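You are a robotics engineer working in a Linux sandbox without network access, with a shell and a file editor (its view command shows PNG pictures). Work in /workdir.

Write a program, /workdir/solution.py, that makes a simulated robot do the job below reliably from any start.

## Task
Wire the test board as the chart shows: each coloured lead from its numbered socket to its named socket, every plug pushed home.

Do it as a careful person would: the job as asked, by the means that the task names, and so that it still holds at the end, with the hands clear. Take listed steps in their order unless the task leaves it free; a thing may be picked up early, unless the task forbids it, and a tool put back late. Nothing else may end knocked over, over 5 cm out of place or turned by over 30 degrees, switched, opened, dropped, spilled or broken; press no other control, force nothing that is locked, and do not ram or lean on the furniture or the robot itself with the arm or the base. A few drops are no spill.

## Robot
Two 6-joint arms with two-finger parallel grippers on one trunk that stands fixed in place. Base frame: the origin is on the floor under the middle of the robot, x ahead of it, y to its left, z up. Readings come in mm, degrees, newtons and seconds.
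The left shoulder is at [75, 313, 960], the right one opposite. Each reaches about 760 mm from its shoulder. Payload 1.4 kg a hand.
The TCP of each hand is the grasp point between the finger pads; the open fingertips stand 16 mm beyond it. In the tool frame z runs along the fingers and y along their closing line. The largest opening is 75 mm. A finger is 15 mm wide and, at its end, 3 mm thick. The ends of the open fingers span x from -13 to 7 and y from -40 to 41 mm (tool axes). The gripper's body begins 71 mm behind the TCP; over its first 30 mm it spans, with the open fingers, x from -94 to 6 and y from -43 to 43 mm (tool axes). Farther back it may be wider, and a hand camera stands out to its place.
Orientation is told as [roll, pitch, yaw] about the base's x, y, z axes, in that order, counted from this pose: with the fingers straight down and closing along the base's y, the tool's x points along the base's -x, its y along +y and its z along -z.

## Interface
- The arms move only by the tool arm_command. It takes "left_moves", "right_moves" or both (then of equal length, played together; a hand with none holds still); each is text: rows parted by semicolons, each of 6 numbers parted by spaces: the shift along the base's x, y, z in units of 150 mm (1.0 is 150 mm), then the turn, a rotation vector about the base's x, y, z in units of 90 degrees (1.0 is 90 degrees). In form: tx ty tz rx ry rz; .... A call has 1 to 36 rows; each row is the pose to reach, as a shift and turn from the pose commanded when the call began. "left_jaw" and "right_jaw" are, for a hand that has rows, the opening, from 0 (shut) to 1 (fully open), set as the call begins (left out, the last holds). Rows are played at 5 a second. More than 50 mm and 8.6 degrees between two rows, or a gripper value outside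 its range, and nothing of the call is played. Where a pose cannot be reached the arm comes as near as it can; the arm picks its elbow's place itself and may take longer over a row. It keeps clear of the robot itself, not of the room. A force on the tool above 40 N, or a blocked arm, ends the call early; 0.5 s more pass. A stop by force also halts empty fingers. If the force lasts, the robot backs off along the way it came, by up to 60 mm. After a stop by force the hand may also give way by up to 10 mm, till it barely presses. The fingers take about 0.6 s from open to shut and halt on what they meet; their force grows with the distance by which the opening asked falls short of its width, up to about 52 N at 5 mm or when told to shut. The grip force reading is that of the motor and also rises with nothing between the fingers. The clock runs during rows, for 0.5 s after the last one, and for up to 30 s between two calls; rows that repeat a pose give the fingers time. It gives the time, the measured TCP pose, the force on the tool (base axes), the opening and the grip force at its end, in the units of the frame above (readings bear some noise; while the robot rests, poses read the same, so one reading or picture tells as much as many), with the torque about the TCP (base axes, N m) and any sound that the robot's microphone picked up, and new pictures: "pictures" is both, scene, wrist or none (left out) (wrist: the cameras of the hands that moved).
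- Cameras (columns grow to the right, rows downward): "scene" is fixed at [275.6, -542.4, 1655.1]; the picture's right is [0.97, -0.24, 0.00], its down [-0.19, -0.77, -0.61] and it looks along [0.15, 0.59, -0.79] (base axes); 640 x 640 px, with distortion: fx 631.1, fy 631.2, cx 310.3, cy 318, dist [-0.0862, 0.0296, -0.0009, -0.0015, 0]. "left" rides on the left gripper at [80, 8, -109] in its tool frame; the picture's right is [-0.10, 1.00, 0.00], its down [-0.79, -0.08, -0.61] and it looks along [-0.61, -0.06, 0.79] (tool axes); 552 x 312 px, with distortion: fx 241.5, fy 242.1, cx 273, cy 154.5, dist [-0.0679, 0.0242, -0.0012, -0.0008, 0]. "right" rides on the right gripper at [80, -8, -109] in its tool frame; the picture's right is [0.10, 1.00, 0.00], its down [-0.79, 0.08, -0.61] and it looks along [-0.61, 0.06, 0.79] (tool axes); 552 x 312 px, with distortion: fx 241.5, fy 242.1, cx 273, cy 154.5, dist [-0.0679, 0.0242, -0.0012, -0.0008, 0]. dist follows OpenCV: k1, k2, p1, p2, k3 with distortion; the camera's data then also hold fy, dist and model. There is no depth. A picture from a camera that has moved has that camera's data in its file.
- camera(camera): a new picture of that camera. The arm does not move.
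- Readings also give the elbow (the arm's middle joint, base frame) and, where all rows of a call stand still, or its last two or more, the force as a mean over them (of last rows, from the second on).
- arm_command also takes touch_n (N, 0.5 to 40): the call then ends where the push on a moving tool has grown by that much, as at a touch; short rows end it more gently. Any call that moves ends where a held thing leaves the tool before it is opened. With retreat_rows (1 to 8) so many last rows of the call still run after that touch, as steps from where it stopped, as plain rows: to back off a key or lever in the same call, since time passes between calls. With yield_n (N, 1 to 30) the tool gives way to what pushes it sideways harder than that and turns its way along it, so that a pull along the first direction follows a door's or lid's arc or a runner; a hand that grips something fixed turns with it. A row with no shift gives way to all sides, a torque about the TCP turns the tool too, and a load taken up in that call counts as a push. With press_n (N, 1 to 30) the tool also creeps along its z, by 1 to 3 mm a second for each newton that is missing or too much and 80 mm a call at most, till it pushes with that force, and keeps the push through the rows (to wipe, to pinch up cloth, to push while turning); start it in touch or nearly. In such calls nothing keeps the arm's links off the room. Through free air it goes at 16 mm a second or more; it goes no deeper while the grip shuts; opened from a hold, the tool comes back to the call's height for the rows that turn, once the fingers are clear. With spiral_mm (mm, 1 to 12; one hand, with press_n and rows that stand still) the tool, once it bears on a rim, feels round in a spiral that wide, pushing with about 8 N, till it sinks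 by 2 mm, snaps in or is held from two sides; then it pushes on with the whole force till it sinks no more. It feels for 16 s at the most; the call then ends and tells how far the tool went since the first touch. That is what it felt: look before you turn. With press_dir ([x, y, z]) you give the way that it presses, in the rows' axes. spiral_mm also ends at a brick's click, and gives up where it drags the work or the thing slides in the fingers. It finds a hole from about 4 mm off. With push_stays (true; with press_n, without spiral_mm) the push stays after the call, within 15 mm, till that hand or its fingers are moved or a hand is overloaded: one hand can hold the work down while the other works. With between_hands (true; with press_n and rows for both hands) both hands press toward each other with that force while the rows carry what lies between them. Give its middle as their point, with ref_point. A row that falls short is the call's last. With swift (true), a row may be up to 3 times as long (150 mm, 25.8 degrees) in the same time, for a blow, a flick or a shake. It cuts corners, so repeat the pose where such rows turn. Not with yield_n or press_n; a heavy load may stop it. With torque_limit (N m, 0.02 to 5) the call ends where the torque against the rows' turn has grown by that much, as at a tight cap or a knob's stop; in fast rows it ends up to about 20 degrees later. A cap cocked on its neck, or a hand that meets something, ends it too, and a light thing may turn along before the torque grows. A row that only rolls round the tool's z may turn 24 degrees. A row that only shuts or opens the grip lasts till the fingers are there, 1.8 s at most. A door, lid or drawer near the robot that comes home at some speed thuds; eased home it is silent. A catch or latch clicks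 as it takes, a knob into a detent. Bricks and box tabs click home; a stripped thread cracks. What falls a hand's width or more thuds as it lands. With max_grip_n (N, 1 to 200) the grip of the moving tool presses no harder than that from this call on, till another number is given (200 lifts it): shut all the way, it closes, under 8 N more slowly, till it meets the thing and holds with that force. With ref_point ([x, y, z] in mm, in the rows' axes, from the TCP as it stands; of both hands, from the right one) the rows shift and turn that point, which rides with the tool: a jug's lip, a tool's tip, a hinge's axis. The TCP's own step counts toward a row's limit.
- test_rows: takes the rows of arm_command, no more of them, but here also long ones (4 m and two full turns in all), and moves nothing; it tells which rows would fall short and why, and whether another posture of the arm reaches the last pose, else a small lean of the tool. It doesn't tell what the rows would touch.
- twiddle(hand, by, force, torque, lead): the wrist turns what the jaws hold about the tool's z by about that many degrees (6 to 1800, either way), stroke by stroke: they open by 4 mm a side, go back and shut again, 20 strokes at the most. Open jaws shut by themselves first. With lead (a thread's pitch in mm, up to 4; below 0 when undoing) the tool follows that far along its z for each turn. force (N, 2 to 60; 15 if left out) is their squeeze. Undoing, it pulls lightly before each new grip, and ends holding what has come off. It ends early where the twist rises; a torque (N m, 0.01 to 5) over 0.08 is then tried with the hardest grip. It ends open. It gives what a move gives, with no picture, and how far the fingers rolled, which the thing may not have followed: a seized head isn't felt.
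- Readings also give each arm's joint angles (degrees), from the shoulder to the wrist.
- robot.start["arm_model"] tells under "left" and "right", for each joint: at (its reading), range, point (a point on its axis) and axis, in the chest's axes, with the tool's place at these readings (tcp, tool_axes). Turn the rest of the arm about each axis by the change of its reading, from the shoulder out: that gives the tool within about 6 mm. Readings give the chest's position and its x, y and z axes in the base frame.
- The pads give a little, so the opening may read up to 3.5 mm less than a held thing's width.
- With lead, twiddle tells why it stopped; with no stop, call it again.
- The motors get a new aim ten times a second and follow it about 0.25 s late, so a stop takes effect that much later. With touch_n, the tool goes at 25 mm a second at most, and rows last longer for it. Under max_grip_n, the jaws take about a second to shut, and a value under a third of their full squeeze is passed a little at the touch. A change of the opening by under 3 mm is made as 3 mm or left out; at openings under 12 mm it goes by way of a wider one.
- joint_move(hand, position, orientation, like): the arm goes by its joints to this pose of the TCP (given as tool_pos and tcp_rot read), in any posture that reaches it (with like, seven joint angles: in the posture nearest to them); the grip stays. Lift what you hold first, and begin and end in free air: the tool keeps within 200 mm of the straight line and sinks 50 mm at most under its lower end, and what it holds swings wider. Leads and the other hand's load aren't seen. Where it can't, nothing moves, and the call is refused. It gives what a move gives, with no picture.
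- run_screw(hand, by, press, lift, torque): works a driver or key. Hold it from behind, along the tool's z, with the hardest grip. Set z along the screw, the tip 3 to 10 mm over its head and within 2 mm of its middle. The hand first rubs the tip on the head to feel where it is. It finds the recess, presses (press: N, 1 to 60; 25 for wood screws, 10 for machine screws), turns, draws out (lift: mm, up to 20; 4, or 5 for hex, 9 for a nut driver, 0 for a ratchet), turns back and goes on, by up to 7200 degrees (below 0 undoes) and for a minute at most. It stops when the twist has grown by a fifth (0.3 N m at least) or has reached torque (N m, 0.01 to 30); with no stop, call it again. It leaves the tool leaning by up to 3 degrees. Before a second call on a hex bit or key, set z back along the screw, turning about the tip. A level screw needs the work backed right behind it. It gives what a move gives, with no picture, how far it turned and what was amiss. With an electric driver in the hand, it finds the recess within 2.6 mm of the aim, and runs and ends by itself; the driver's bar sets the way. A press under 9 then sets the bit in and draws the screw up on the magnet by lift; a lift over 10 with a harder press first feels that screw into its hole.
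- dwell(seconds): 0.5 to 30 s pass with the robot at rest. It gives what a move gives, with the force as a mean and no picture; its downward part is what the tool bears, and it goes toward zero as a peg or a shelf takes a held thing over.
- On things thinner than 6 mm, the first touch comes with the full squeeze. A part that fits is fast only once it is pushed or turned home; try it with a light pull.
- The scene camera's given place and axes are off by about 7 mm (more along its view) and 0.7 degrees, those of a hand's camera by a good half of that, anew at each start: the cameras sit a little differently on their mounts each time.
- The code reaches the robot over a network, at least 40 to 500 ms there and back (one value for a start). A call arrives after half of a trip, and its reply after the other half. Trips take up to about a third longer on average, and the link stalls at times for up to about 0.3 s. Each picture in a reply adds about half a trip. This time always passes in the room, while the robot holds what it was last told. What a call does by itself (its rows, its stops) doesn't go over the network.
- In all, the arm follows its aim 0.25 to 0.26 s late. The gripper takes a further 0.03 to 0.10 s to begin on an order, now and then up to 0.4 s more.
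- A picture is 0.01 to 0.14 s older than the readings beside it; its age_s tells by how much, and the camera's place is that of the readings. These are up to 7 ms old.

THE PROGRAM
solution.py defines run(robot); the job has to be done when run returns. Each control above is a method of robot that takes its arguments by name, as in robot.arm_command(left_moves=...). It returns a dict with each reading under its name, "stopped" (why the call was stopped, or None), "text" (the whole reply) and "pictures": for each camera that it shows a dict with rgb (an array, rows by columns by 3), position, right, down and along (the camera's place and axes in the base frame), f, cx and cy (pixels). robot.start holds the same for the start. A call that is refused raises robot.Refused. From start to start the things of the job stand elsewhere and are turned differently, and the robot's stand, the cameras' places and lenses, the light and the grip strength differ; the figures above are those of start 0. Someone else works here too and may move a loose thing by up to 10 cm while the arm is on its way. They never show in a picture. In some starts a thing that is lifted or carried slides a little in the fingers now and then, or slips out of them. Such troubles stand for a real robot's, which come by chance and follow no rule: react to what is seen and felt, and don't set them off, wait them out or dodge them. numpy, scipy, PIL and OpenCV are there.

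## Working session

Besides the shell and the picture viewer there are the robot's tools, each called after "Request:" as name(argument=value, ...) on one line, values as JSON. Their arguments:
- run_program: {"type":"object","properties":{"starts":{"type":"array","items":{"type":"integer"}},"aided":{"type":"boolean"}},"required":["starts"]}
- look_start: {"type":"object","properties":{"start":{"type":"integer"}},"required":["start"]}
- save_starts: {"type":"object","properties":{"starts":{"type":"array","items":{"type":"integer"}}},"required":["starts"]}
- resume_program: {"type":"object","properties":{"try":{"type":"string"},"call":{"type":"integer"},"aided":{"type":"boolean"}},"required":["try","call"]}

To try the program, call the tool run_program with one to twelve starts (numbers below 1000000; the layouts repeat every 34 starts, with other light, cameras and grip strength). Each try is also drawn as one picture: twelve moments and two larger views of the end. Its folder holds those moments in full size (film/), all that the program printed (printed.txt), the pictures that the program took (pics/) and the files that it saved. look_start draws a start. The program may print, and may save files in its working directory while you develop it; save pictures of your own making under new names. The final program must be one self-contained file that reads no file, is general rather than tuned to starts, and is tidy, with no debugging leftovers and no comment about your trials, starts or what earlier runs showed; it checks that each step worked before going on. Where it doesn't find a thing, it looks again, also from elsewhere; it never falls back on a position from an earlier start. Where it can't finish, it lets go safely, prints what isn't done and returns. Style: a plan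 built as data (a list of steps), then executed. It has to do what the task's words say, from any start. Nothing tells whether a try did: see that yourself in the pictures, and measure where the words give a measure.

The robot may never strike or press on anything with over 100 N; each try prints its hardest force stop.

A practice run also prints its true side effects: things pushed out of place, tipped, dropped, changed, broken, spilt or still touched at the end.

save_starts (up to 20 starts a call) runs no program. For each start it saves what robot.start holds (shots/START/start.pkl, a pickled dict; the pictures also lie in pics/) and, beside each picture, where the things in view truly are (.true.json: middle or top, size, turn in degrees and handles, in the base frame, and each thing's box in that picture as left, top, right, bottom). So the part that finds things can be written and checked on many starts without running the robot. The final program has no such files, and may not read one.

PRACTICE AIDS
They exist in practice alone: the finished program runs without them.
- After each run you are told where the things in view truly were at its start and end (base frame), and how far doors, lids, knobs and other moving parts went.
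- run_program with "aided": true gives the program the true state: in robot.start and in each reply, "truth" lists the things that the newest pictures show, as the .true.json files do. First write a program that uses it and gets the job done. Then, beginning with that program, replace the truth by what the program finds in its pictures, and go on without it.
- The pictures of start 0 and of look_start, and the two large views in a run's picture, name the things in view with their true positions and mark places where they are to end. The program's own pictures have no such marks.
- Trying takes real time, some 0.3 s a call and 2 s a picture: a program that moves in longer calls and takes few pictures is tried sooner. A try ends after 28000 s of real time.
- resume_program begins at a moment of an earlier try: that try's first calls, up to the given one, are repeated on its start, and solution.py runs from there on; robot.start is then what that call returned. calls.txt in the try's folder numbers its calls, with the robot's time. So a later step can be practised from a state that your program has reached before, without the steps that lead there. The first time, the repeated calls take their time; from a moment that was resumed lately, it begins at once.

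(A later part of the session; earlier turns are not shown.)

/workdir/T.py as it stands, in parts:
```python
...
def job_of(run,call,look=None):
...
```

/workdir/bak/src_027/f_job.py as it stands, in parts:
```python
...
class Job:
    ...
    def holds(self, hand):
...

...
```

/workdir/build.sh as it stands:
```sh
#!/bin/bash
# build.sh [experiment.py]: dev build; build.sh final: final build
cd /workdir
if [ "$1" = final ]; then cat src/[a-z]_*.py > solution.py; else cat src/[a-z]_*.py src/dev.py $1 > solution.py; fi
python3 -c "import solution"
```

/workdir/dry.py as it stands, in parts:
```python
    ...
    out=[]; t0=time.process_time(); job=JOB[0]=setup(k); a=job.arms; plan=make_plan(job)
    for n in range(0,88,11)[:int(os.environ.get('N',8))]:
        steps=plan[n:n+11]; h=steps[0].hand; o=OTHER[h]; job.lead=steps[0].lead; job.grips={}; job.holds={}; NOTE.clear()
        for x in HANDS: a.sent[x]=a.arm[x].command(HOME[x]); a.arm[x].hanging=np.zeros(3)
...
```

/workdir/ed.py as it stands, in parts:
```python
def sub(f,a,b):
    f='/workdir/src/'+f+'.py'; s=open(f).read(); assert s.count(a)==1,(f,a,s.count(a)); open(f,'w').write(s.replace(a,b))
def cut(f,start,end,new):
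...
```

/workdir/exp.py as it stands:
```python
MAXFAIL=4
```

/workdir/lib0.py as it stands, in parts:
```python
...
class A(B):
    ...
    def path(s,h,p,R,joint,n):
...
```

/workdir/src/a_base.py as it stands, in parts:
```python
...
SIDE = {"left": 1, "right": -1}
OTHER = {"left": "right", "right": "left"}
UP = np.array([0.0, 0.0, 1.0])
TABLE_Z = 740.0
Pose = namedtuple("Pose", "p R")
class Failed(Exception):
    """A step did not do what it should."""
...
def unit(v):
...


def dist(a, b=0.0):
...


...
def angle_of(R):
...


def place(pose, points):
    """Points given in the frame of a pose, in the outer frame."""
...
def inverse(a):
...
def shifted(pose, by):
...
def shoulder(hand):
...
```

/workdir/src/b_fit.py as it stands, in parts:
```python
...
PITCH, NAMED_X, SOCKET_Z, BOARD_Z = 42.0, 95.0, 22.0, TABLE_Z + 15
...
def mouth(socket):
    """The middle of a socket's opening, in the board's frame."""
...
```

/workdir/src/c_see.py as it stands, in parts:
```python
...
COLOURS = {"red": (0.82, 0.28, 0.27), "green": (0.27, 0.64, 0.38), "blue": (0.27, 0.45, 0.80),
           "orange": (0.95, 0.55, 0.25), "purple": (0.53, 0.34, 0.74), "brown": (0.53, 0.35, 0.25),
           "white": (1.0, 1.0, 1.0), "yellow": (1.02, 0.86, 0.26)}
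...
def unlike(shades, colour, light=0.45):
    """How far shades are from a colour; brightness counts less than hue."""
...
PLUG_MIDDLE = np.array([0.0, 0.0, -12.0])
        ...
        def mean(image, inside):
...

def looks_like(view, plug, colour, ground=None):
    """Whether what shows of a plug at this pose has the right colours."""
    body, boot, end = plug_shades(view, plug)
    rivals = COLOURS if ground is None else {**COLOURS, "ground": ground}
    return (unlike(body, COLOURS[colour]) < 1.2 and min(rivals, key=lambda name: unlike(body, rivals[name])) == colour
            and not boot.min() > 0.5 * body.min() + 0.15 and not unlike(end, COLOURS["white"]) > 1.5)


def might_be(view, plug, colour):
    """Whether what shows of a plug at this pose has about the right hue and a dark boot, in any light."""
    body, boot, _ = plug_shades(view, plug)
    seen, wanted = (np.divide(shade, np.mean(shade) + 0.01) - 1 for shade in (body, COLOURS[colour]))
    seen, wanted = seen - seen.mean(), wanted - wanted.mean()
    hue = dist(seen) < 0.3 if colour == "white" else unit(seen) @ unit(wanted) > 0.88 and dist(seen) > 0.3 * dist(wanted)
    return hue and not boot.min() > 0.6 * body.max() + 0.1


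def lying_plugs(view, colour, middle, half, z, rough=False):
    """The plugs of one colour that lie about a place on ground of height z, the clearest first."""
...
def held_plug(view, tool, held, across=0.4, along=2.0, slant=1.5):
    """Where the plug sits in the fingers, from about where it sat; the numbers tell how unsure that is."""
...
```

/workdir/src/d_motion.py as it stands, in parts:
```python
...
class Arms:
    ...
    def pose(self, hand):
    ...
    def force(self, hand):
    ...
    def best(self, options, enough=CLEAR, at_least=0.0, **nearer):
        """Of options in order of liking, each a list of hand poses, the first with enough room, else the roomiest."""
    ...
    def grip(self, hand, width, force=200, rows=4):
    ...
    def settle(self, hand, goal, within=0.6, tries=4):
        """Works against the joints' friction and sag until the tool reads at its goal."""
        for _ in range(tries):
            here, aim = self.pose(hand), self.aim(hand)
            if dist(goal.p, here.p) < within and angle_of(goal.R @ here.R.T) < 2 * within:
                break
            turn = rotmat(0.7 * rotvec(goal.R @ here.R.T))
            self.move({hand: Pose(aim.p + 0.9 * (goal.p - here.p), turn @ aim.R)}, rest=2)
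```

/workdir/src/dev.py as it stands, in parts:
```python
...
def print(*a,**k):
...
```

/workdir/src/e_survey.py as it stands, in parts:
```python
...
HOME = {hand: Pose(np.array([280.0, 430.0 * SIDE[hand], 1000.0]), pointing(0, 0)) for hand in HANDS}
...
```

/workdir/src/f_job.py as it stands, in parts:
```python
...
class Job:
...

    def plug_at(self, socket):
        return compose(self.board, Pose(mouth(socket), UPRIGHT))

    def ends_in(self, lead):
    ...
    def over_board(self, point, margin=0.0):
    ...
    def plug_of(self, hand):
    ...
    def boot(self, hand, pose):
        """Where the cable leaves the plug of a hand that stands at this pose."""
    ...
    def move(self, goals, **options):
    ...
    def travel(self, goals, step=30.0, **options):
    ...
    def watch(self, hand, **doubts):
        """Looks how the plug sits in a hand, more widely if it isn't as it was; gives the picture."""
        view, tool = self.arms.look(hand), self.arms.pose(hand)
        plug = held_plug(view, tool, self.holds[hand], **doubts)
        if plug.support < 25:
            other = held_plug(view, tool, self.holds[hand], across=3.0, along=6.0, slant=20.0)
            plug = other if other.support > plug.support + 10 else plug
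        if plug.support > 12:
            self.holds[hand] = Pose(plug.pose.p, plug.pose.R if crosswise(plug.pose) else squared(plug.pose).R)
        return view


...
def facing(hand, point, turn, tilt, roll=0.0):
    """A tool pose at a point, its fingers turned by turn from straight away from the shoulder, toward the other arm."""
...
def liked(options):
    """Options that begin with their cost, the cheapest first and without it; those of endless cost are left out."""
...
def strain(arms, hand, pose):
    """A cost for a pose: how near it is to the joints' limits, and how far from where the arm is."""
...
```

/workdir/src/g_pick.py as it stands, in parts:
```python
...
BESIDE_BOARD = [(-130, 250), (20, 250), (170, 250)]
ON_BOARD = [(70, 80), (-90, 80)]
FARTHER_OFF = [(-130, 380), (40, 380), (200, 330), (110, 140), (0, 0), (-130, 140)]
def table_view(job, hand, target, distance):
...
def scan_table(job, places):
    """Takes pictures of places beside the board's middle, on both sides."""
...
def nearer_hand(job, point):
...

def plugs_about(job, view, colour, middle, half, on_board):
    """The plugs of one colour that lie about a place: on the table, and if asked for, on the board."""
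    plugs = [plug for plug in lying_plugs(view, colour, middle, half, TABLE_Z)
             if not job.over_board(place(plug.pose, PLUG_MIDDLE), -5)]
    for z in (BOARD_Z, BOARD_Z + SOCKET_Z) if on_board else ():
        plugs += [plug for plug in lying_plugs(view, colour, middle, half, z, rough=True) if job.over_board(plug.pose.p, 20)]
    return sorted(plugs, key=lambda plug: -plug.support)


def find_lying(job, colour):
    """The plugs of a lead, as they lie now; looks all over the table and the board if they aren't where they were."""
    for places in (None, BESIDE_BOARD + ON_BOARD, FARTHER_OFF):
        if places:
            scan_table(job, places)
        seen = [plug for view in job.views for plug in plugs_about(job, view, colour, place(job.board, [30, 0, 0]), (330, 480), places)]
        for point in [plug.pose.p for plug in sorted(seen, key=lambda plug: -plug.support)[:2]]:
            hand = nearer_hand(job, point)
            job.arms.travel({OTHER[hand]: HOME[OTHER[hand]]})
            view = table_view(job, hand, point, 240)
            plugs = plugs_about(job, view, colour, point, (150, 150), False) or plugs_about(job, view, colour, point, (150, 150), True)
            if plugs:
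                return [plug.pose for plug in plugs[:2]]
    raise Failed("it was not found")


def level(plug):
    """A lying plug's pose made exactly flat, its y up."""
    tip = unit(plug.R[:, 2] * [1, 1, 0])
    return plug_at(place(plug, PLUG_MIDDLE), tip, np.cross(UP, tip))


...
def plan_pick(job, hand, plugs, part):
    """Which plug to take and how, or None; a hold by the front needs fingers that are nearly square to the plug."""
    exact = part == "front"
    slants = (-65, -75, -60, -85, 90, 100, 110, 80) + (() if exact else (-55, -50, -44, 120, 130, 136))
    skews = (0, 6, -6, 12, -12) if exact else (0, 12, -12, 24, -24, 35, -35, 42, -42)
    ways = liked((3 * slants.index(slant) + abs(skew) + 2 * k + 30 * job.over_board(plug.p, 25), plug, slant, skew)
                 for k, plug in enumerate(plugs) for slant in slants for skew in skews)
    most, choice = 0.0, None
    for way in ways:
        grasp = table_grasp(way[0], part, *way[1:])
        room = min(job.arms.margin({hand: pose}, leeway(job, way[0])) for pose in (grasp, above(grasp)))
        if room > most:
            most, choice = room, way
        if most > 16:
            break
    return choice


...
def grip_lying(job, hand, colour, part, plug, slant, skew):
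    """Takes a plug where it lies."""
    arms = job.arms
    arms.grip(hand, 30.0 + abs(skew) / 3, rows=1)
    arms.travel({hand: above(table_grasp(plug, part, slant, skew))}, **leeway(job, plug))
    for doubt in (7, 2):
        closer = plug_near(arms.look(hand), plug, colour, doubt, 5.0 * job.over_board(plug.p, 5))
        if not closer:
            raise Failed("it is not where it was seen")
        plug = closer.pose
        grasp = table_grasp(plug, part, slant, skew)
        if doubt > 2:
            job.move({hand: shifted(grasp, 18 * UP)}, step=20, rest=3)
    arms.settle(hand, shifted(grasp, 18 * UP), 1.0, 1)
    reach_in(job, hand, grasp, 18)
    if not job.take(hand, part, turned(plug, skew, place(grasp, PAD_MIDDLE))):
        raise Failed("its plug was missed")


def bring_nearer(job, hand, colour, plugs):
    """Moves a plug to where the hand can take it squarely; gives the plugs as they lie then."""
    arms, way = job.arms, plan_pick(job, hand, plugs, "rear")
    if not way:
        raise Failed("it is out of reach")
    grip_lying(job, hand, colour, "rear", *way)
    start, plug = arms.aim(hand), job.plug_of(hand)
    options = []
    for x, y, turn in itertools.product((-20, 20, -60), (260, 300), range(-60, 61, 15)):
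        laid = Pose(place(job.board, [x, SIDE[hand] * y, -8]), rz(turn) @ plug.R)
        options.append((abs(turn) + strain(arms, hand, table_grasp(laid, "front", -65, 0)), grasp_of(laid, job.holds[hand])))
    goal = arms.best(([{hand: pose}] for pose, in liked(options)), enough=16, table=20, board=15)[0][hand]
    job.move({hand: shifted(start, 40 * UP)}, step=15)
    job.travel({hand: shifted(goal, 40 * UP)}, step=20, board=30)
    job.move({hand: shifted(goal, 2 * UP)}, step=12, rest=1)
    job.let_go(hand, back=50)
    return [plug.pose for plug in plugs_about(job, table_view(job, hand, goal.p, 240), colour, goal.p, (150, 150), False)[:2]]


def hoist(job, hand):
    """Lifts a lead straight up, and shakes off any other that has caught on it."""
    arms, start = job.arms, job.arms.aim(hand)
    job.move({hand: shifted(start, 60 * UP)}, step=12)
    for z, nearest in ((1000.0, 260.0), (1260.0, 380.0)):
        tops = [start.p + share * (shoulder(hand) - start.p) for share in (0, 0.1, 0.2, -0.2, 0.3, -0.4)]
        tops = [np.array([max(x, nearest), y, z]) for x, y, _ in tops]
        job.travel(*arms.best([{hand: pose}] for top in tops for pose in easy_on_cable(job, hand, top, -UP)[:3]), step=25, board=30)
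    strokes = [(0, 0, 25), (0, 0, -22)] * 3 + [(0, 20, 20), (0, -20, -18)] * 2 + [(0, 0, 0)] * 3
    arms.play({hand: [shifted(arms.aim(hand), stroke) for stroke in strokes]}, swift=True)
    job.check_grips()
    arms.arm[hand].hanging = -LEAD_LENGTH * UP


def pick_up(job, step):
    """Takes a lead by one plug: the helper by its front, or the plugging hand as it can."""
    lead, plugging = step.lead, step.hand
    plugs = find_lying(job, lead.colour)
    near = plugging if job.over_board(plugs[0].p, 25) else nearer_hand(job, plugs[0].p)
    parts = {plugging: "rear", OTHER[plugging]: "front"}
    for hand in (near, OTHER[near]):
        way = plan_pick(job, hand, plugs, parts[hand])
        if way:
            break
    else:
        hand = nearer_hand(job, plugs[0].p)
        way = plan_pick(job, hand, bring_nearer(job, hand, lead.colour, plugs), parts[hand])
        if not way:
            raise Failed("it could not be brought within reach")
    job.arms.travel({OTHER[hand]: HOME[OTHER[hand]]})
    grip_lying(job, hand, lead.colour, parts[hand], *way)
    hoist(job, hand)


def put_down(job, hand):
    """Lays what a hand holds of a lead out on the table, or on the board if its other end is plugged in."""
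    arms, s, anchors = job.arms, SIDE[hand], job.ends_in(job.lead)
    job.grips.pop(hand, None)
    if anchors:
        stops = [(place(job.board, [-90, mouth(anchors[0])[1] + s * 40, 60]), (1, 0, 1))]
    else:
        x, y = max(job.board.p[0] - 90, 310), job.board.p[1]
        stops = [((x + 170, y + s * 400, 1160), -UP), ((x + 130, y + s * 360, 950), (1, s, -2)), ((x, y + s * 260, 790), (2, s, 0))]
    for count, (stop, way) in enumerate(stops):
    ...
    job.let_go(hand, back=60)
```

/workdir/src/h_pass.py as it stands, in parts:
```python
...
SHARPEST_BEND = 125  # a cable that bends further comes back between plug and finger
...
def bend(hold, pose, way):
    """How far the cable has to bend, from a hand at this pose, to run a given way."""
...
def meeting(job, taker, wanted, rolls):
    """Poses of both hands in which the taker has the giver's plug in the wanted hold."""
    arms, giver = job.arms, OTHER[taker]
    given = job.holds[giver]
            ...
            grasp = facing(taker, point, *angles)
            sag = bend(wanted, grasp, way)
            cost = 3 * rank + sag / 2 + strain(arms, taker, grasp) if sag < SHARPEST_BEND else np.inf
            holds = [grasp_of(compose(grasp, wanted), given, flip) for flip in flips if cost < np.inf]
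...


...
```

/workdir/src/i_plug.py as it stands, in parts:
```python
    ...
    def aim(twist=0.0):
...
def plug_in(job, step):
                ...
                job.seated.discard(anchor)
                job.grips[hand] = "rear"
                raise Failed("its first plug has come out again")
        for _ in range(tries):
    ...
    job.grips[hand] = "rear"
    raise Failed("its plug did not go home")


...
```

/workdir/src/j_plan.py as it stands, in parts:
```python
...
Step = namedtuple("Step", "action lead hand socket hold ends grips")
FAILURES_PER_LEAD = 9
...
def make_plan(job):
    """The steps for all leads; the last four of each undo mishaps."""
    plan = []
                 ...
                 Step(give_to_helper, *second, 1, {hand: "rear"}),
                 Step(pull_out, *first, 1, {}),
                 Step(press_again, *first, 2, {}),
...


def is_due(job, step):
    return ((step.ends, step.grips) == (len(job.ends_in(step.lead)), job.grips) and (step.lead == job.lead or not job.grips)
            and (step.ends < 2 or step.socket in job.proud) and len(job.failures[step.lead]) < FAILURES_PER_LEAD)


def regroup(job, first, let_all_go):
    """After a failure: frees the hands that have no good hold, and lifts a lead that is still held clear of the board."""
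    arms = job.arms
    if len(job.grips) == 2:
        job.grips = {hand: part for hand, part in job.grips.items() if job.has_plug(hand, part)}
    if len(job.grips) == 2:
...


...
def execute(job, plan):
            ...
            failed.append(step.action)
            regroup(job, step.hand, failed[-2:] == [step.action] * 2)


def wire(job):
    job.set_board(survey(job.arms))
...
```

```bash
cd /workdir && cp -r src bak/src_042
cat > e1.py <<'E'
import sys; sys.path.insert(0,'/workdir')
from ed import *
f='src/c_see.py'
sub(f,'''    rivals = COLOURS if ground is None else {**COLOURS, "ground": ground}
    return (unlike(body, COLOURS[colour]) < 1.2 and min(rivals, key=lambda name: unlike(body, rivals[name])) == colour
            and not boot.min()''','''    costs = {name: min(np.hypot(unlike(body, np.add(shade, glare)), 3 * glare) for glare in (0, 0.1, 0.2, 0.3))
             for name, shade in COLOURS.items()}
    return (costs[colour] < min(1.2, unlike(body, ground)) and min(costs, key=costs.get) == colour
            and not boot.min()''')
sub(f,'def looks_like(view, plug, colour, ground=None):\n    """Whether what shows of a plug at this pose has the right colours."""','def looks_like(view, plug, colour, ground):\n    """Whether what shows of a plug at this pose has the right colours, allowing for glare, and not that of the ground."""')
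sub(f,'dist(seen) > 0.3 * dist(wanted)','dist(seen) > 0.18 * dist(wanted)')
f='src/f_job.py'
sub(f,'''        if plug.support < 25:
            other = held_plug(view, tool, self.holds[hand], across=3.0, along=6.0, slant=20.0)
            plug = other if other.support > plug.support + 10 else plug''','''        if plug.support < 22:
            other = held_plug(view, tool, self.holds[hand], across=3.0, along=6.0, slant=20.0)
            plug = other if other.support > plug.support + 18 else plug''')
sub(f,'''    def plug_at(self, socket):''','''    def whim(self):
        """A chance share in the cost of an option, so that what has failed is tried in another way."""
        return self.arms.chance.uniform(0, 20) * min(len(self.failures[self.lead]), 3)

    def plug_at(self, socket):''')
f='src/d_motion.py'
sub(f,'''        """Works against the joints' friction and sag until the tool reads at its goal."""''','''        """Works against the joints' friction and sag until the tool reads at its goal, or bears on something."""''')
sub(f,'''            if dist(goal.p, here.p) < within and angle_of(goal.R @ here.R.T) < 2 * within:''','''            if dist(goal.p, here.p) < within and angle_of(goal.R @ here.R.T) < 2 * within or dist(self.force(hand)) > 20:''')
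f='src/g_pick.py'
cut(f,'def plugs_about(','def find_lying(','''def plugs_about(job, view, colour, middle, half, on_board):
    """The plugs of one colour that lie about a place: on the table, and if asked for, on the board before its lamps."""
    plugs = [plug for plug in lying_plugs(view, colour, middle, half, TABLE_Z)
             if not job.over_board(place(plug.pose, PLUG_MIDDLE), -5)]
    for z in (BOARD_Z, BOARD_Z + SOCKET_Z) if on_board else ():
        for plug in lying_plugs(view, colour, middle, half, z, rough=True):
            spot = place(inverse(job.board), place(plug.pose, PLUG_MIDDLE))
            free = spot[0] < NAMED_X + 15 and all(dist(spot[:2], mouth(socket)[:2]) > 24 for socket in job.seated)
            plugs += [plug] if free and job.over_board(plug.pose.p, 20) else []
    return sorted(plugs, key=lambda plug: -plug.support)


''')
sub(f,'''            plugs = plugs_about(job, view, colour, point, (150, 150), False) or plugs_about(job, view, colour, point, (150, 150), True)
''','''            plugs = (plugs_about(job, view, colour, point, (150, 150), False)
                     or [plug for plug in plugs_about(job, view, colour, point, (40, 40), True) if dist(plug.pose.p, point) < 25])
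''')
sub(f,'''    ways = liked((3 * slants.index(slant) + abs(skew) + 2 * k + 30 * job.over_board(plug.p, 25), plug, slant, skew)
                 for k, plug in enumerate(plugs) for slant in slants for skew in skews)''','''    costs = [2 * k + 30 * job.over_board(plug.p, 25) + job.whim() for k, plug in enumerate(plugs)]
    ways = liked((cost + 3 * slants.index(slant) + abs(skew) + job.whim() / 3, plug, slant, skew)
                 for cost, plug in zip(costs, plugs) for slant in slants for skew in skews)''')
sub(f,'for doubt in (7, 2):','for doubt in (10, 2):')
cut(f,'def bring_nearer(','    start, plug = arms.aim(hand), job.plug_of(hand)','''def rake(job, hand, plug):
    """Draws a plug that is too far off toward the board's side with the fingertips; gives about where it ends."""
    arms, middle = job.arms, place(plug, PLUG_MIDDLE) * [1, 1, 0] + (TABLE_Z + 3) * UP
    way = unit((place(job.board, [0, SIDE[hand] * 290, 0]) - middle) * [1, 1, 0])

    def stroke(R):
        corners = np.array([(x, y, 16) for x in (5.5, -8) for y in (-8, 8)]) @ R.T
        lowest = corners[corners[:, 2] < corners[:, 2].min() + 2].mean(0)
        return [{hand: Pose(middle - lowest + by * way + up * UP, R)} for by, up in ((-26, 35), (-26, 0), (80, 0), (90, 45))]

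    arms.grip(hand, 13.0)
    stops = arms.best((stroke(facing(hand, middle, turn, tilt, roll).R) for roll in sorted(range(-100, 101, 20), key=abs)
                       for tilt in range(40, 71, 5) for turn in (0, 15)), enough=12, table=10, board=10)
    arms.travel(stops[0])
    arms.settle(hand, stops[0][hand], 1.0, 2)
    sag = arms.aim(hand).p - arms.pose(hand).p
    for stop in stops[1:]:
        job.move({hand: shifted(stop[hand], sag)}, step=10)
    return middle + 80 * way


def bring_nearer(job, hand, colour, plugs):
    """Moves a plug to where the hand can take it squarely; gives about where it ends."""
    arms, way = job.arms, plan_pick(job, hand, plugs, "rear")
    if not way:
        return rake(job, hand, min(plugs, key=lambda plug: dist(plug.p, shoulder(hand))))
    grip_lying(job, hand, colour, "rear", *way)
''')
sub(f,'''    return [plug.pose for plug in plugs_about(job, table_view(job, hand, goal.p, 240), colour, goal.p, (150, 150), False)[:2]]
''','''    return goal.p
''')
sub(f,'''    job.move({hand: shifted(start, 60 * UP)}, step=12)
    for z,''','''    job.move({hand: shifted(start, 60 * UP)}, step=12)
    if job.ends_in(job.lead):
        return
    for z,''')
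sub(f,'"""Lifts a lead straight up, and shakes off any other that has caught on it."""','"""Lifts a plug; if all its lead is free, straight up, and shakes off any other that has caught on it."""')
cut(f,'    near = plugging if job.over_board','def put_down(','''    parts = {plugging: "rear", OTHER[plugging]: "front"}
    for _ in range(4):
        near = plugging if job.over_board(plugs[0].p, 25) else nearer_hand(job, plugs[0].p)
        for hand in (near, OTHER[near]):
            way = plan_pick(job, hand, plugs, parts[hand])
            if way:
                job.arms.travel({OTHER[hand]: HOME[OTHER[hand]]})
                grip_lying(job, hand, lead.colour, parts[hand], *way)
                return hoist(job, hand)
        hand = nearer_hand(job, plugs[0].p)
        job.views = [table_view(job, hand, bring_nearer(job, hand, lead.colour, plugs), 300)] + job.views
        plugs = find_lying(job, lead.colour)
    raise Failed("it could not be brought within reach")


''')
f='src/h_pass.py'
sub(f,'''            sag = bend(wanted, grasp, way)
            cost = 3 * rank + sag / 2 + strain(arms, taker, grasp) if sag < SHARPEST_BEND else np.inf''','''            sag, (ahead, aside, _) = bend(wanted, grasp, way), way @ grasp.R
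            pinch = 50 * (ahead > 0.05 and abs(aside) > 0.75)
            cost = 3 * rank + sag / 2 + pinch + job.whim() / 2 + strain(arms, taker, grasp) if sag < SHARPEST_BEND else np.inf''')
sub(f,'''    """Poses of both hands in which the taker has the giver's plug in the wanted hold."""''','''    """Poses of both hands in which the taker has the giver's plug in the wanted hold, and doesn't pinch its cable."""''')
f='src/i_plug.py'
sub(f,'''                job.grips[hand] = "rear"
''','')
sub(f,'''    job.grips[hand] = "rear"
    raise Failed("its plug did not''','''    raise Failed("its plug did not''')
f='src/j_plan.py'
sub(f,'the last four of each undo','the last five of each undo')
sub(f,'''                 Step(pull_out,''','''                 Step(pick_up, *second, 1, {}),
                 Step(pull_out,''')
cut(f,'def is_due(','def regroup(','''def is_due(job, step):
    failed = job.failures[step.lead]
    if len(failed) >= FAILURES_PER_LEAD or step.ends == 1 and step.action is pick_up and failed[-2:] == [pick_up] * 2:
        return False
    return ((step.ends, step.grips) == (len(job.ends_in(step.lead)), job.grips) and (step.lead == job.lead or not job.grips)
            and (step.ends < 2 or step.socket in job.proud))


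''')
sub(f,'''and lifts a lead that is still held clear of the board."""
    arms = job.arms
''','''and lifts a lead that is still held clear of the board."""
    arms = job.arms
    job.grips = {hand: part.replace("neck", "rear") for hand, part in job.grips.items()}
''')
sub(f,'failed[-2:] == [step.action] * 2)\n\n\ndef wire','failed[-3:] == [step.action] * 3)\n\n\ndef wire')
E
python3 e1.py; sed -i 's/range(0,88,11)/range(0,96,12)/; s/plan\[n:n+11\]/plan[n:n+12]/' dry.py; cat ed.py; sed -n '/^def pick_up/,/^def put_down/p' src/g_pick.py
```

```text
def sub(f,a,b):
    f='/workdir/src/'+f+'.py'; s=open(f).read(); assert s.count(a)==1,(f,a,s.count(a)); open(f,'w').write(s.replace(a,b))
def cut(f,start,end,new):
    f='/workdir/src/'+f+'.py'; s=open(f).read(); i=s.index(start); j=s.index(end,i) if end else len(s); open(f,'w').write(s[:i]+new+s[j:])
def pick_up(job, step):
    """Takes a lead by one plug: the helper by its front, or the plugging hand as it can."""
    lead, plugging = step.lead, step.hand
    plugs = find_lying(job, lead.colour)
    near = plugging if job.over_board(plugs[0].p, 25) else nearer_hand(job, plugs[0].p)
    parts = {plugging: "rear", OTHER[plugging]: "front"}
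    for hand in (near, OTHER[near]):
        way = plan_pick(job, hand, plugs, parts[hand])
        if way:
            break
    else:
        hand = nearer_hand(job, plugs[0].p)
        way = plan_pick(job, hand, bring_nearer(job, hand, lead.colour, plugs), parts[hand])
        if not way:
            raise Failed("it could not be brought within reach")
    job.arms.travel({OTHER[hand]: HOME[OTHER[hand]]})
    grip_lying(job, hand, lead.colour, parts[hand], *way)
    hoist(job, hand)


def put_down(job, hand):Traceback (most recent call last):
  File "/workdir/e1.py", line 4, in <module>
    sub(f,'''    rivals = COLOURS if ground is None else {**COLOURS, "ground": ground}
    ~~~^^^^^^^^^^^^^^^^^^^^^^^^^^^^^^^^^^^^^^^^^^^^^^^^^^^^^^^^^^^^^^^^^^^^^^^^^^^^^^^
        return (unlike(body, COLOURS[colour]) < 1.2 and min(rivals, key=lambda name: unlike(body, rivals[name])) == colour
        ^^^^^^^^^^^^^^^^^^^^^^^^^^^^^^^^^^^^^^^^^^^^^^^^^^^^^^^^^^^^^^^^^^^^^^^^^^^^^^^^^^^^^^^^^^^^^^^^^^^^^^^^^^^^^^^^^^
    ...<2 lines>...
        return (costs[colour] < min(1.2, unlike(body, ground)) and min(costs, key=costs.get) == colour
        ^^^^^^^^^^^^^^^^^^^^^^^^^^^^^^^^^^^^^^^^^^^^^^^^^^^^^^^^^^^^^^^^^^^^^^^^^^^^^^^^^^^^^^^^^^^^^^
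                and not boot.min()''')
                ^^^^^^^^^^^^^^^^^^^^^^
  File "/workdir/ed.py", line 2, in sub
    f='/workdir/src/'+f+'.py'; s=open(f).read(); assert s.count(a)==1,(f,a,s.count(a)); open(f,'w').write(s.replace(a,b))
                                 ~~~~^^^
FileNotFoundError: [Errno 2] No such file or directory: '/workdir/src/src/c_see.py.py'
```

```bash
cd /workdir && sed -i -E "s#f='src/([a-z_]+)\.py'#f='\1'#" e1.py && python3 e1.py && cat > e2.py <<'E'
import sys; sys.path.insert(0,'/workdir')
from ed import *
f='g_pick'
cut(f,'def find_lying(','def level(','''def plugs_at(job, colour, point):
    """The poses of a lead's plugs that a new picture shows near a place."""
    hand = nearer_hand(job, point)
    job.arms.travel({OTHER[hand]: HOME[OTHER[hand]]})
    view = table_view(job, hand, point, 240)
    plugs = (plugs_about(job, view, colour, point, (150, 150), False)
             or [plug for plug in plugs_about(job, view, colour, point, (40, 40), True) if dist(plug.pose.p, point) < 25])
    return [plug.pose for plug in plugs[:2]]


def find_lying(job, colour):
    """The plugs of a lead, as they lie now; looks all over the table and the board if they aren't where they were."""
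    middle = place(job.board, [30, 0, 0])
    for places in (None, BESIDE_BOARD + ON_BOARD, FARTHER_OFF):
        if places:
            scan_table(job, places)
        seen = [plug for view in job.views for plug in plugs_about(job, view, colour, middle, (330, 480), places)]
        for plug in sorted(seen, key=lambda plug: -plug.support)[:3 if places else 2]:
            plugs = plugs_at(job, colour, plug.pose.p)
            if plugs:
                return plugs
    raise Failed("it was not found")


''')
sub(f,'''        hand = nearer_hand(job, plugs[0].p)
        job.views = [table_view(job, hand, bring_nearer(job, hand, lead.colour, plugs), 300)] + job.views
        plugs = find_lying(job, lead.colour)
''','''        laid = bring_nearer(job, nearer_hand(job, plugs[0].p), lead.colour, plugs)
        plugs = plugs_at(job, lead.colour, laid) or find_lying(job, lead.colour)
''')
E
python3 e2.py && cat > t4.py <<'E'
from T import *
# colour test on the first table scans of recent runs
tot=0
for run in ('042_start1','042_start4','042_start6','042_start19','041_start14','041_start30'):
    job=job_of(run,44) if os.path.exists(f'runs/{run}/job0044.pkl') else job_of(run,int(sorted(glob.glob(f'runs/{run}/job*'))[0][-8:-4]))
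    out=[]
    for c in COLOURS:
        ps=[p for v in job.views for p in plugs_about(job,v,c,place(job.board,[30,0,0]),(330,480),False)]
        cl=[]
        for p in ps:
            m=place(p.pose,PLUG_MIDDLE)
            for k in cl:
                if dist(k[0],m)<15: k[1]+=1; break
            else: cl.append([m,1])
        out.append(c[:3]+':'+','.join('%d/%d*%d'%(k[0][0],k[0][1],k[1]) for k in cl))
    print(run,' '.join(out),flush=True)
E
time python3 t4.py
```

```text
042_start1 red:353/-206*2,397/-209*1 gre:472/298*2,430/299*2 blu:549/-183*2,519/-202*1 ora:295/203*1,253/204*1 pur:655/271*1,616/281*1 bro:476/-188*1 whi:348/316*1,384/339*1 yel:247/-61*1,288/-45*1
042_start4 red:285/-111*2,329/-107*1 gre:356/431*3,398/436*3 blu:500/-115*1,458/-119*1 ora:229/445*1,187/441*1 pur:521/439*3,487/414*4 bro:365/-70*1,410/-71*1 whi:316/402*3,275/407*3 yel:219/-52*2,178/-64*1
042_start6 red:326/-165*2,373/-156*1 gre:564/269*4,526/257*3 blu:643/-209*1,614/-229*3,658/-216*2 ora:365/284*2,323/283*2 pur:731/238*3,773/233*2 bro:553/-227*2,521/-241*2,565/-235*1 whi:441/263*2,481/250*2 yel:331/-220*2,373/-225*2
042_start19 red:358/-169*2,379/-176*2,553/60*2 gre:483/296*2,441/303*2 blu:559/-159*3,521/-175*1 ora:309/280*2,267/284*2,557/217*1,545/194*1 pur:585/294*2,551/318*2,542/299*1,624/340*1 bro:506/-129*1,457/-233*1,419/-217*1 whi:359/303*2,400/306*2,543/100*1,545/164*1,547/-66*1 yel:278/-148*1,236/-153*1
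041_start14 red:351/17*1,389/34*2 gre:567/432*4,525/426*3 blu:617/-114*2,658/-116*1 ora:374/396*2,334/412*2 pur:655/405*2,614/400*2 bro:567/-83*1,526/-72*1 whi:431/429*2,470/427*1 yel:362/-96*1,404/-95*1
041_start30 red:288/-26*2,247/-14*2 gre:458/354*2,417/355*2 blu:525/-106*2,559/-115*1 ora:265/386*1,224/389*1 pur:494/401*3,534/408*3 bro:463/-111*1,429/-134*1 whi:356/345*2,316/341*1 yel:307/-101*2,265/-112*2
real	8m46.149s
user	8m37.206s
sys	0m9.801s
```

```bash
cd /workdir && (SHOW=1 python3 dry.py 0 4 | cut -c1-900) 
```

```text
0 [484.  52.] orL35/35=95x89[sp215-275 n5 B[  28 -240   97]](114 r40 z1040 m33) grL35/35=95x97[sp215-276 n5 B[  20 -243   80]](118 r10 z1040 m35) puL35/35=90[sp215-277 n5 B[  26 -244   82]](94 r-92 z1055 m37) brR35/35x90[sp215-265 n5 B[ 24 239  97]](114 r35 z1055 m33) yeR35/35=83[sp215-276 n5 B[ 19 243  78]](94 r-92 z1055 m37) reL35/35=95=83[sp215-264 n5 B[  22 -239   98]](94 r-92 z1055 m37) blL35/35=95=90[sp215-264 n5 B[  23 -239   97]](94 r-92 z1055 m37) whR40/35=82[sp215-285 n5 B[ 27 244  79]](94 r-92 z1055 m37) 28s
4 [340. 176.] orL35/20=95x97[sp215-264 n5 B[  28 -237  102]](103 r22 z1055 m30) grL35/20=95x97[sp215-265 n5 B[  30 -236  102]](103 r22 z1055 m30) puL35/20x97[sp215-245 n5 B[  26 -237  101]](101 r34 z1055 m30) brL35/20=94=90[sp215-263 n5 B[  36 -239   97]](98 r-39 z1055 m35) yeL35/20=83[sp215-272 n5 B[  25 -244   80]](95 r-92 z1055 m33) reL35/20=95=96[sp215-276 n5 B[  30 -243   84]](109 r-55 z1047 m35) blL35/20=95=83[sp215-278 n5 B[  32 -239   98]](109 r-55 z1047 m33) whL35/20=90[sp215-264 n5 B[  26 -238  100]](95 r-95 z1055 m35) 30s
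```

```bash
cd /workdir && python3 - <<'E'
import sys; sys.path.insert(0,'/workdir')
from ed import *
sub('g_pick','''             if not job.over_board(place(plug.pose, PLUG_MIDDLE), -5)]''','''             if not any(job.over_board(place(plug.pose, PLUG_MIDDLE) - behind * job.board.R[:, 0], -5) for behind in (0, 35))]''')
sub('g_pick','''"""The plugs of one colour that lie about a place: on the table, and if asked for, on the board before its lamps."""''','''"""The plugs of one colour that lie about a place: on the table, and if asked for, on the board.

    The lamps and the plugs that are in look much like them, so those places are left out.
    """''')
E
echo "MAXFAIL=7" > exp.py; ./build.sh exp.py; python3 -c "import solution"
```

```text
(no output)
```

Request:
run_program(starts=[1026,1021,1039,1047])

```text
start 1026: the program ran to its end; ended at 2372 s after 1443 calls; force stops 0; side effects: none; picture: runs/043_start1026/film.png
truly, at the start (base frame, mm): red lead middle [341.0, -260.0, 746.0]; red plug middle [327.0, -166.0, 747.0], turned -8.0 degrees; red plug middle [374.0, -159.0, 747.0], turned -12.0 degrees; green lead middle [533.0, 349.0, 744.0]; green plug middle [533.0, 247.0, 747.0], turned -172.0 degrees; green plug middle [572.0, 259.0, 747.0], turned -168.0 degrees; blue lead middle [658.0, -327.0, 743.0]; blue plug middle [613.0, -237.0, 747.0], turned 15.0 degrees; blue plug middle [654.0, -226.0, 747.0], turned 15.0 degrees; orange lead middle [350.0, 374.0, 743.0]; orange plug middle [331.0, 275.0, 747.0], turned -179.0 degrees; orange plug middle [373.0, 276.0, 747.0], turned -179.0 degrees; purple lead middle [773.0, 319.0, 743.0]; purple plug middle [739.0, 224.0, 747.0], turned 172.0 degrees; purple plug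 middle [781.0, 218.0, 747.0], turned 172.0 degrees; brown lead middle [548.0, -343.0, 743.0]
truly, at the end (base frame, mm): red lead middle [491.0, 94.0, 835.0]; red plug middle [573.0, 74.0, 788.0], turned -90.0 degrees; red plug middle [479.0, 157.0, 788.0], turned -90.0 degrees; green lead middle [524.0, 158.0, 806.0]; green plug middle [479.0, 116.0, 788.0], turned 90.0 degrees; green plug middle [574.0, 157.0, 788.0], turned 90.0 degrees; blue lead middle [514.0, 7.0, 818.0]; blue plug middle [574.0, 32.0, 788.0], turned -91.0 degrees; blue plug middle [479.0, 73.0, 788.0], turned -89.0 degrees; orange lead middle [547.0, 47.0, 799.0]; orange plug middle [479.0, 31.0, 788.0], turned 91.0 degrees; orange plug middle [573.0, 115.0, 788.0], turned 90.0 degrees; purple lead middle [530.0, 17.0, 801.0]; purple plug middle [573.0, -53.0, 788.0], turned -89.0 degrees; purple plug middle [479.0, -11.0, 788.0], turned -92.0 degrees; brown lead middle [537.0, -66.0, 806.0]

start 1021: the program ran to its end; ended at 2219 s after 1478 calls; force stops 0; side effects: none; picture: runs/043_start1021/film.png
truly, at the start (base frame, mm): red lead middle [364.0, -308.0, 743.0]; red plug middle [351.0, -208.0, 747.0], turned -5.0 degrees; red plug middle [392.0, -211.0, 747.0], turned -5.0 degrees; green lead middle [460.0, 391.0, 743.0]; green plug middle [436.0, 293.0, 747.0], turned 179.0 degrees; green plug middle [478.0, 292.0, 747.0], turned 179.0 degrees; blue lead middle [559.0, -296.0, 743.0]; blue plug middle [514.0, -206.0, 747.0], turned 15.0 degrees; blue plug middle [555.0, -195.0, 747.0], turned 15.0 degrees; orange lead middle [280.0, 298.0, 743.0]; orange plug middle [257.0, 199.0, 747.0], turned 179.0 degrees; orange plug middle [299.0,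 198.0, 747.0], turned 179.0 degrees; purple lead middle [665.0, 363.0, 743.0]; purple plug middle [619.0, 273.0, 747.0], turned 165.0 degrees; purple plug middle [659.0, 262.0, 747.0], turned 165.0 degrees; brown lead middle [455.0, -291.0, 743.0]
truly, at the end (base frame, mm): red lead middle [471.0, 167.0, 839.0]; red plug middle [379.0, 207.0, 788.0], turned -89.0 degrees; red plug middle [474.0, 124.0, 788.0], turned -90.0 degrees; green lead middle [426.0, 148.0, 811.0]; green plug middle [379.0, 165.0, 788.0], turned 92.0 degrees; green plug middle [474.0, 207.0, 788.0], turned 89.0 degrees; blue lead middle [407.0, 62.0, 824.0]; blue plug middle [474.0, 82.0, 789.0], turned -91.0 degrees; blue plug middle [379.0, 124.0, 788.0], turned -89.0 degrees; orange lead middle [442.0, 89.0, 797.0]; orange plug middle [473.0, 165.0, 788.0], turned 89.0 degrees; orange plug middle [379.0, 81.0, 788.0], turned 92.0 degrees; purple lead middle [406.0, -26.0, 802.0]; purple plug middle [474.0, -3.0, 788.0], turned 90.0 degrees; purple plug middle [379.0, 39.0, 788.0], turned 90.0 degrees; brown lead middle [476.0, -14.0, 828.0]

start 1039: the program ran to its end; ended at 2326 s after 1255 calls; force stops 0; side effects: none; picture: runs/043_start1039/film.png
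truly, at the start (base frame, mm): red lead middle [379.0, -262.0, 745.0]; red plug middle [371.0, -161.0, 747.0], turned -3.0 degrees; red plug middle [391.0, -167.0, 747.0], turned 6.0 degrees; green lead middle [476.0, 405.0, 743.0]; green plug middle [441.0, 310.0, 747.0], turned 172.0 degrees; green plug middle [482.0, 304.0, 747.0], turned 172.0 degrees; blue lead middle [581.0, -251.0, 743.0]; blue plug middle [537.0, -161.0, 747.0], turned 14.0 degrees; blue plug middle [577.0, -151.0, 747.0], turned 14.0 degrees; orange lead middle [294.0, 383.0, 743.0]; orange plug middle [267.0, 286.0, 747.0], turned 176.0 degrees; orange plug middle [309.0, 283.0, 747.0], turned 176.0 degrees; purple lead middle [621.0, 397.0, 743.0]; purple plug middle [549.0, 326.0, 747.0], turned 146.0 degrees; purple plug middle [584.0, 303.0, 747.0], turned 146.0 degrees; brown lead middle [417.0, -305.0, 743.0]
truly, at the end (base frame, mm): red lead middle [462.0, 171.0, 798.0]; red plug middle [379.0, 207.0, 788.0], turned -90.0 degrees; red plug middle [474.0, 123.0, 788.0], turned -90.0 degrees; green lead middle [428.0, 203.0, 806.0]; green plug middle [379.0, 165.0, 789.0], turned 90.0 degrees; green plug middle [474.0, 208.0, 788.0], turned 89.0 degrees; blue lead middle [392.0, 132.0, 838.0]; blue plug middle [474.0, 81.0, 788.0], turned -91.0 degrees; blue plug middle [378.0, 123.0, 788.0], turned -91.0 degrees; orange lead middle [443.0, 89.0, 802.0]; orange plug middle [474.0, 165.0, 788.0], turned 89.0 degrees; orange plug middle [379.0, 81.0, 789.0], turned 91.0 degrees; purple lead middle [460.0, 37.0, 821.0]; purple plug middle [474.0, -3.0, 788.0], turned 90.0 degrees; purple plug middle [379.0, 39.0, 788.0], turned 88.0 degrees; brown lead middle [439.0, -8.0, 797.0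]

start 1047: the program ran to its end; ended at 2947 s after 1723 calls; force stops 0; side effects: tb blue lead a is still touched; tb blue lead is still touched; picture: runs/043_start1047/film.png
truly, at the start (base frame, mm): red lead middle [331.0, -135.0, 743.0]; red plug middle [331.0, -34.0, 747.0], turned -12.0 degrees; red plug middle [372.0, -43.0, 747.0], turned -12.0 degrees; green lead middle [536.0, 469.0, 743.0]; green plug middle [533.0, 368.0, 747.0], turned -169.0 degrees; green plug middle [574.0, 376.0, 747.0], turned -169.0 degrees; blue lead middle [663.0, -232.0, 743.0]; blue plug middle [648.0, -133.0, 747.0], turned -3.0 degrees; blue plug middle [690.0, -135.0, 747.0], turned -3.0 degrees; orange lead middle [371.0, 392.0, 743.0]; orange plug middle [337.0, 297.0, 747.0], turned 172.0 degrees; orange plug middle [379.0, 291.0, 747.0], turned 172.0 degrees; purple lead middle [708.0, 412.0, 743.0]; purple plug middle [692.0, 313.0, 747.0], turned -177.0 degrees; purple plug middle [734.0, 315.0, 747.0], turned -177.0 degrees; brown lead middle [572.0, -223.0, 743.0]
truly, at the end (base frame, mm): red lead middle [565.0, 234.0, 807.0]; red plug middle [480.0, 257.0, 788.0], turned -90.0 degrees; red plug middle [574.0, 173.0, 788.0], turned -90.0 degrees; green lead middle [494.0, 225.0, 829.0]; green plug middle [478.0, 215.0, 789.0], turned 90.0 degrees; green plug middle [574.0, 258.0, 788.0], turned 90.0 degrees; blue lead middle [427.0, -22.0, 1191.0]; blue plug middle [439.0, 14.0, 1321.0], turned 68.0 degrees; blue plug middle [438.0, -29.0, 1060.0], turned 124.0 degrees; orange lead middle [547.0, 137.0, 801.0]; orange plug middle [573.0, 215.0, 788.0], turned 90.0 degrees; orange plug middle [480.0, 131.0, 788.0], turned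 90.0 degrees; purple lead middle [507.0, 31.0, 830.0]; purple plug middle [574.0, 47.0, 788.0], turned 90.0 degrees; purple plug middle [479.0, 89.0, 788.0], turned 91.0 degrees; brown lead middle [512.0, -83.0, 789.0]
```

```bash
cd /workdir; for s in 1026 1021 1039 1047; do echo "== $s"; ./S 043_start$s 330; grep -E "^(heights_seen|inspect)" runs/043_start$s/log.txt | cut -c1-400; done
```

```text
== 1026

orange(l): pick@44 give@61 take@74 catc@87 plug@100 take@127 plug@145
green(l): pick@183 give@200 take@213 catc@226 plug@240 take@269 plug@285
purple(r): pick@321 take@373 catc@387 plug@400 take@431 plug@449
brown(r): pick@484 give@501 take@515 catc@528 plug@541 take@569 plug@587
yellow(r): pick@620 give@636 take@650 catc@662 plug@676 take@705 plug@721
red(l): pick@784 take@800 catc@813 plug@828 take@909 plug@927
blue(l): pick@967 take@999 catc@1012 plug@1025 take@1055 plug@1073
white(r): pick@1112 take@1128 catc@1143 plug@1156!plug_in<its plug did n> take@1316 catc@1329 plug@1354 take@1383 plug@1399
call(1): end@02:45:09END [('re', 2), ('gr', 2), ('bl', 2), ('or', 2), ('pu', 2), ('br', 2), ('wh', 2), ('ye', 2)] t 2334.1
heights_seen 2.1s [[0.9], [-0.0], [0.1], [-0.1], [-0.7], [0.3], [-0.7], [0.3], [-0.6], [0.5], [1.5, 0.5, 0.8], [-0.0], [0.9], [0.1], [-1.7], [0.3]]
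inspect 2.1s True [('red', 2), ('green', 2), ('blue', 2), ('orange', 2), ('purple', 2), ('brown', 2), ('white', 2), ('yellow', 2)] t 2366.6 02:45:23
== 1021

orange(l): pick@44 give@62 take@76 catc@89 plug@117 take@144 plug@161
green(l): pick@193 give@209 take@223 catc@236 plug@250 take@276 plug@293
purple(l): pick@384 give@400 take@414 catc@428 plug@443 take@484 plug@502
brown(r): pick@541 give@559 take@572 catc@586 plug@601 take@632 plug@648
yellow(r): pick@684 give@702 take@716 catc@728 plug@741 take@773 plug@787
red(l): pick@812 take@829 catc@843 plug@857 take@911 plug@927
blue(l): pick@961 take@977 catc@991 plug@1008 take@1051 plug@1069
white(l): pick@1107 give@1123 take@1137 catc@1150 plug@1165 take@1372 plug@1390
call(1): end@02:43:43END [('re', 2), ('gr', 2), ('bl', 2), ('or', 2), ('pu', 2), ('br', 2), ('wh', 2), ('ye', 2)] t 2193.7
heights_seen 1.5s [[0.7], [0.8], [-0.0], [1.0], [0.1], [-0.0], [0.6], [-0.1], [0.3], [0.7], [1.6, 0.8, 0.6], [0.3], [1.9, 1.1, -0.0], [0.2], [0.7], [0.1]]
inspect 1.5s True [('red', 2), ('green', 2), ('blue', 2), ('orange', 2), ('purple', 2), ('brown', 2), ('white', 2), ('yellow', 2)] t 2213.7 02:43:54
== 1039

orange(l): pick@44 give@60 take@73 catc@86 plug@100 take@152 plug@168
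green(l): pick@206 give@224 take@238 catc@251 plug@265 take@295 plug@311
purple(l): pick@345 give@363 take@376 catc@388 plug@402 take@447 plug@463
brown(r): pick@500 give@516 take@528 catc@541 plug@556 take@586 plug@604
yellow(r): pick@639 give@656 take@670 catc@682 plug@695 take@738 plug@755
red(l): pick@780 take@796 catc@808 plug@821 take@850 plug@867
blue(l): pick@902!grip_lying<it is not wher> pick@916 take@937 catc@949 plug@964 take@1004 plug@1019
white(r): pick@1045 take@1062 catc@1075 plug@1090 take@1202 plug@1216
call(1): end@02:42:52END [('re', 2), ('gr', 2), ('bl', 2), ('or', 2), ('pu', 2), ('br', 2), ('wh', 2), ('ye', 2)] t 2296.4
heights_seen 1.4s [[0.5], [0.5], [0.6], [0.6], [0.0], [-0.6], [2.0, 0.2, 0.3], [0.6], [0.3], [0.1], [0.8], [-0.0], [0.6], [0.4], [0.5], [0.4]]
inspect 1.4s True [('red', 2), ('green', 2), ('blue', 2), ('orange', 2), ('purple', 2), ('brown', 2), ('white', 2), ('yellow', 2)] t 2317.3 02:43:00
== 1047

orange(l): pick@44 give@60 take@72 catc@86 plug@101 take@153 plug@173
green(l): pick@200 give@220 take@234 catc@246 plug@260 take@287 plug@307
purple(l): pick@342!grip_lying<its plug was m> pick@360 give@378 take@390 catc@402 plug@415 take@473 plug@493
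brown(l): pick@529 take@548 catc@560 plug@573 take@642 plug@662
yellow(r): pick@700 give@719 take@732 catc@744 plug@759 take@794 plug@811!plug_in<its plug did n> give@953 take@970 plug@989
red(l): pick@1029 take@1046 catc@1060 plug@1075 take@1116 plug@1133
blue(l): pick@1164 take@1200 catc@1214 plug@1228 take@1261 plug@1278!plug_in<its first plug> give@1287 take@1299 catc@1310 plug@1325 take@1371 plug@1391!plug_in<its first plug> give@1401 take@1413 catc@1426 plug@1449 take@1490 plug@1508!plug_in<its first plug> pick@1522 give@1568 take@1590 catc@1603!best<no pose with r> give@165
```

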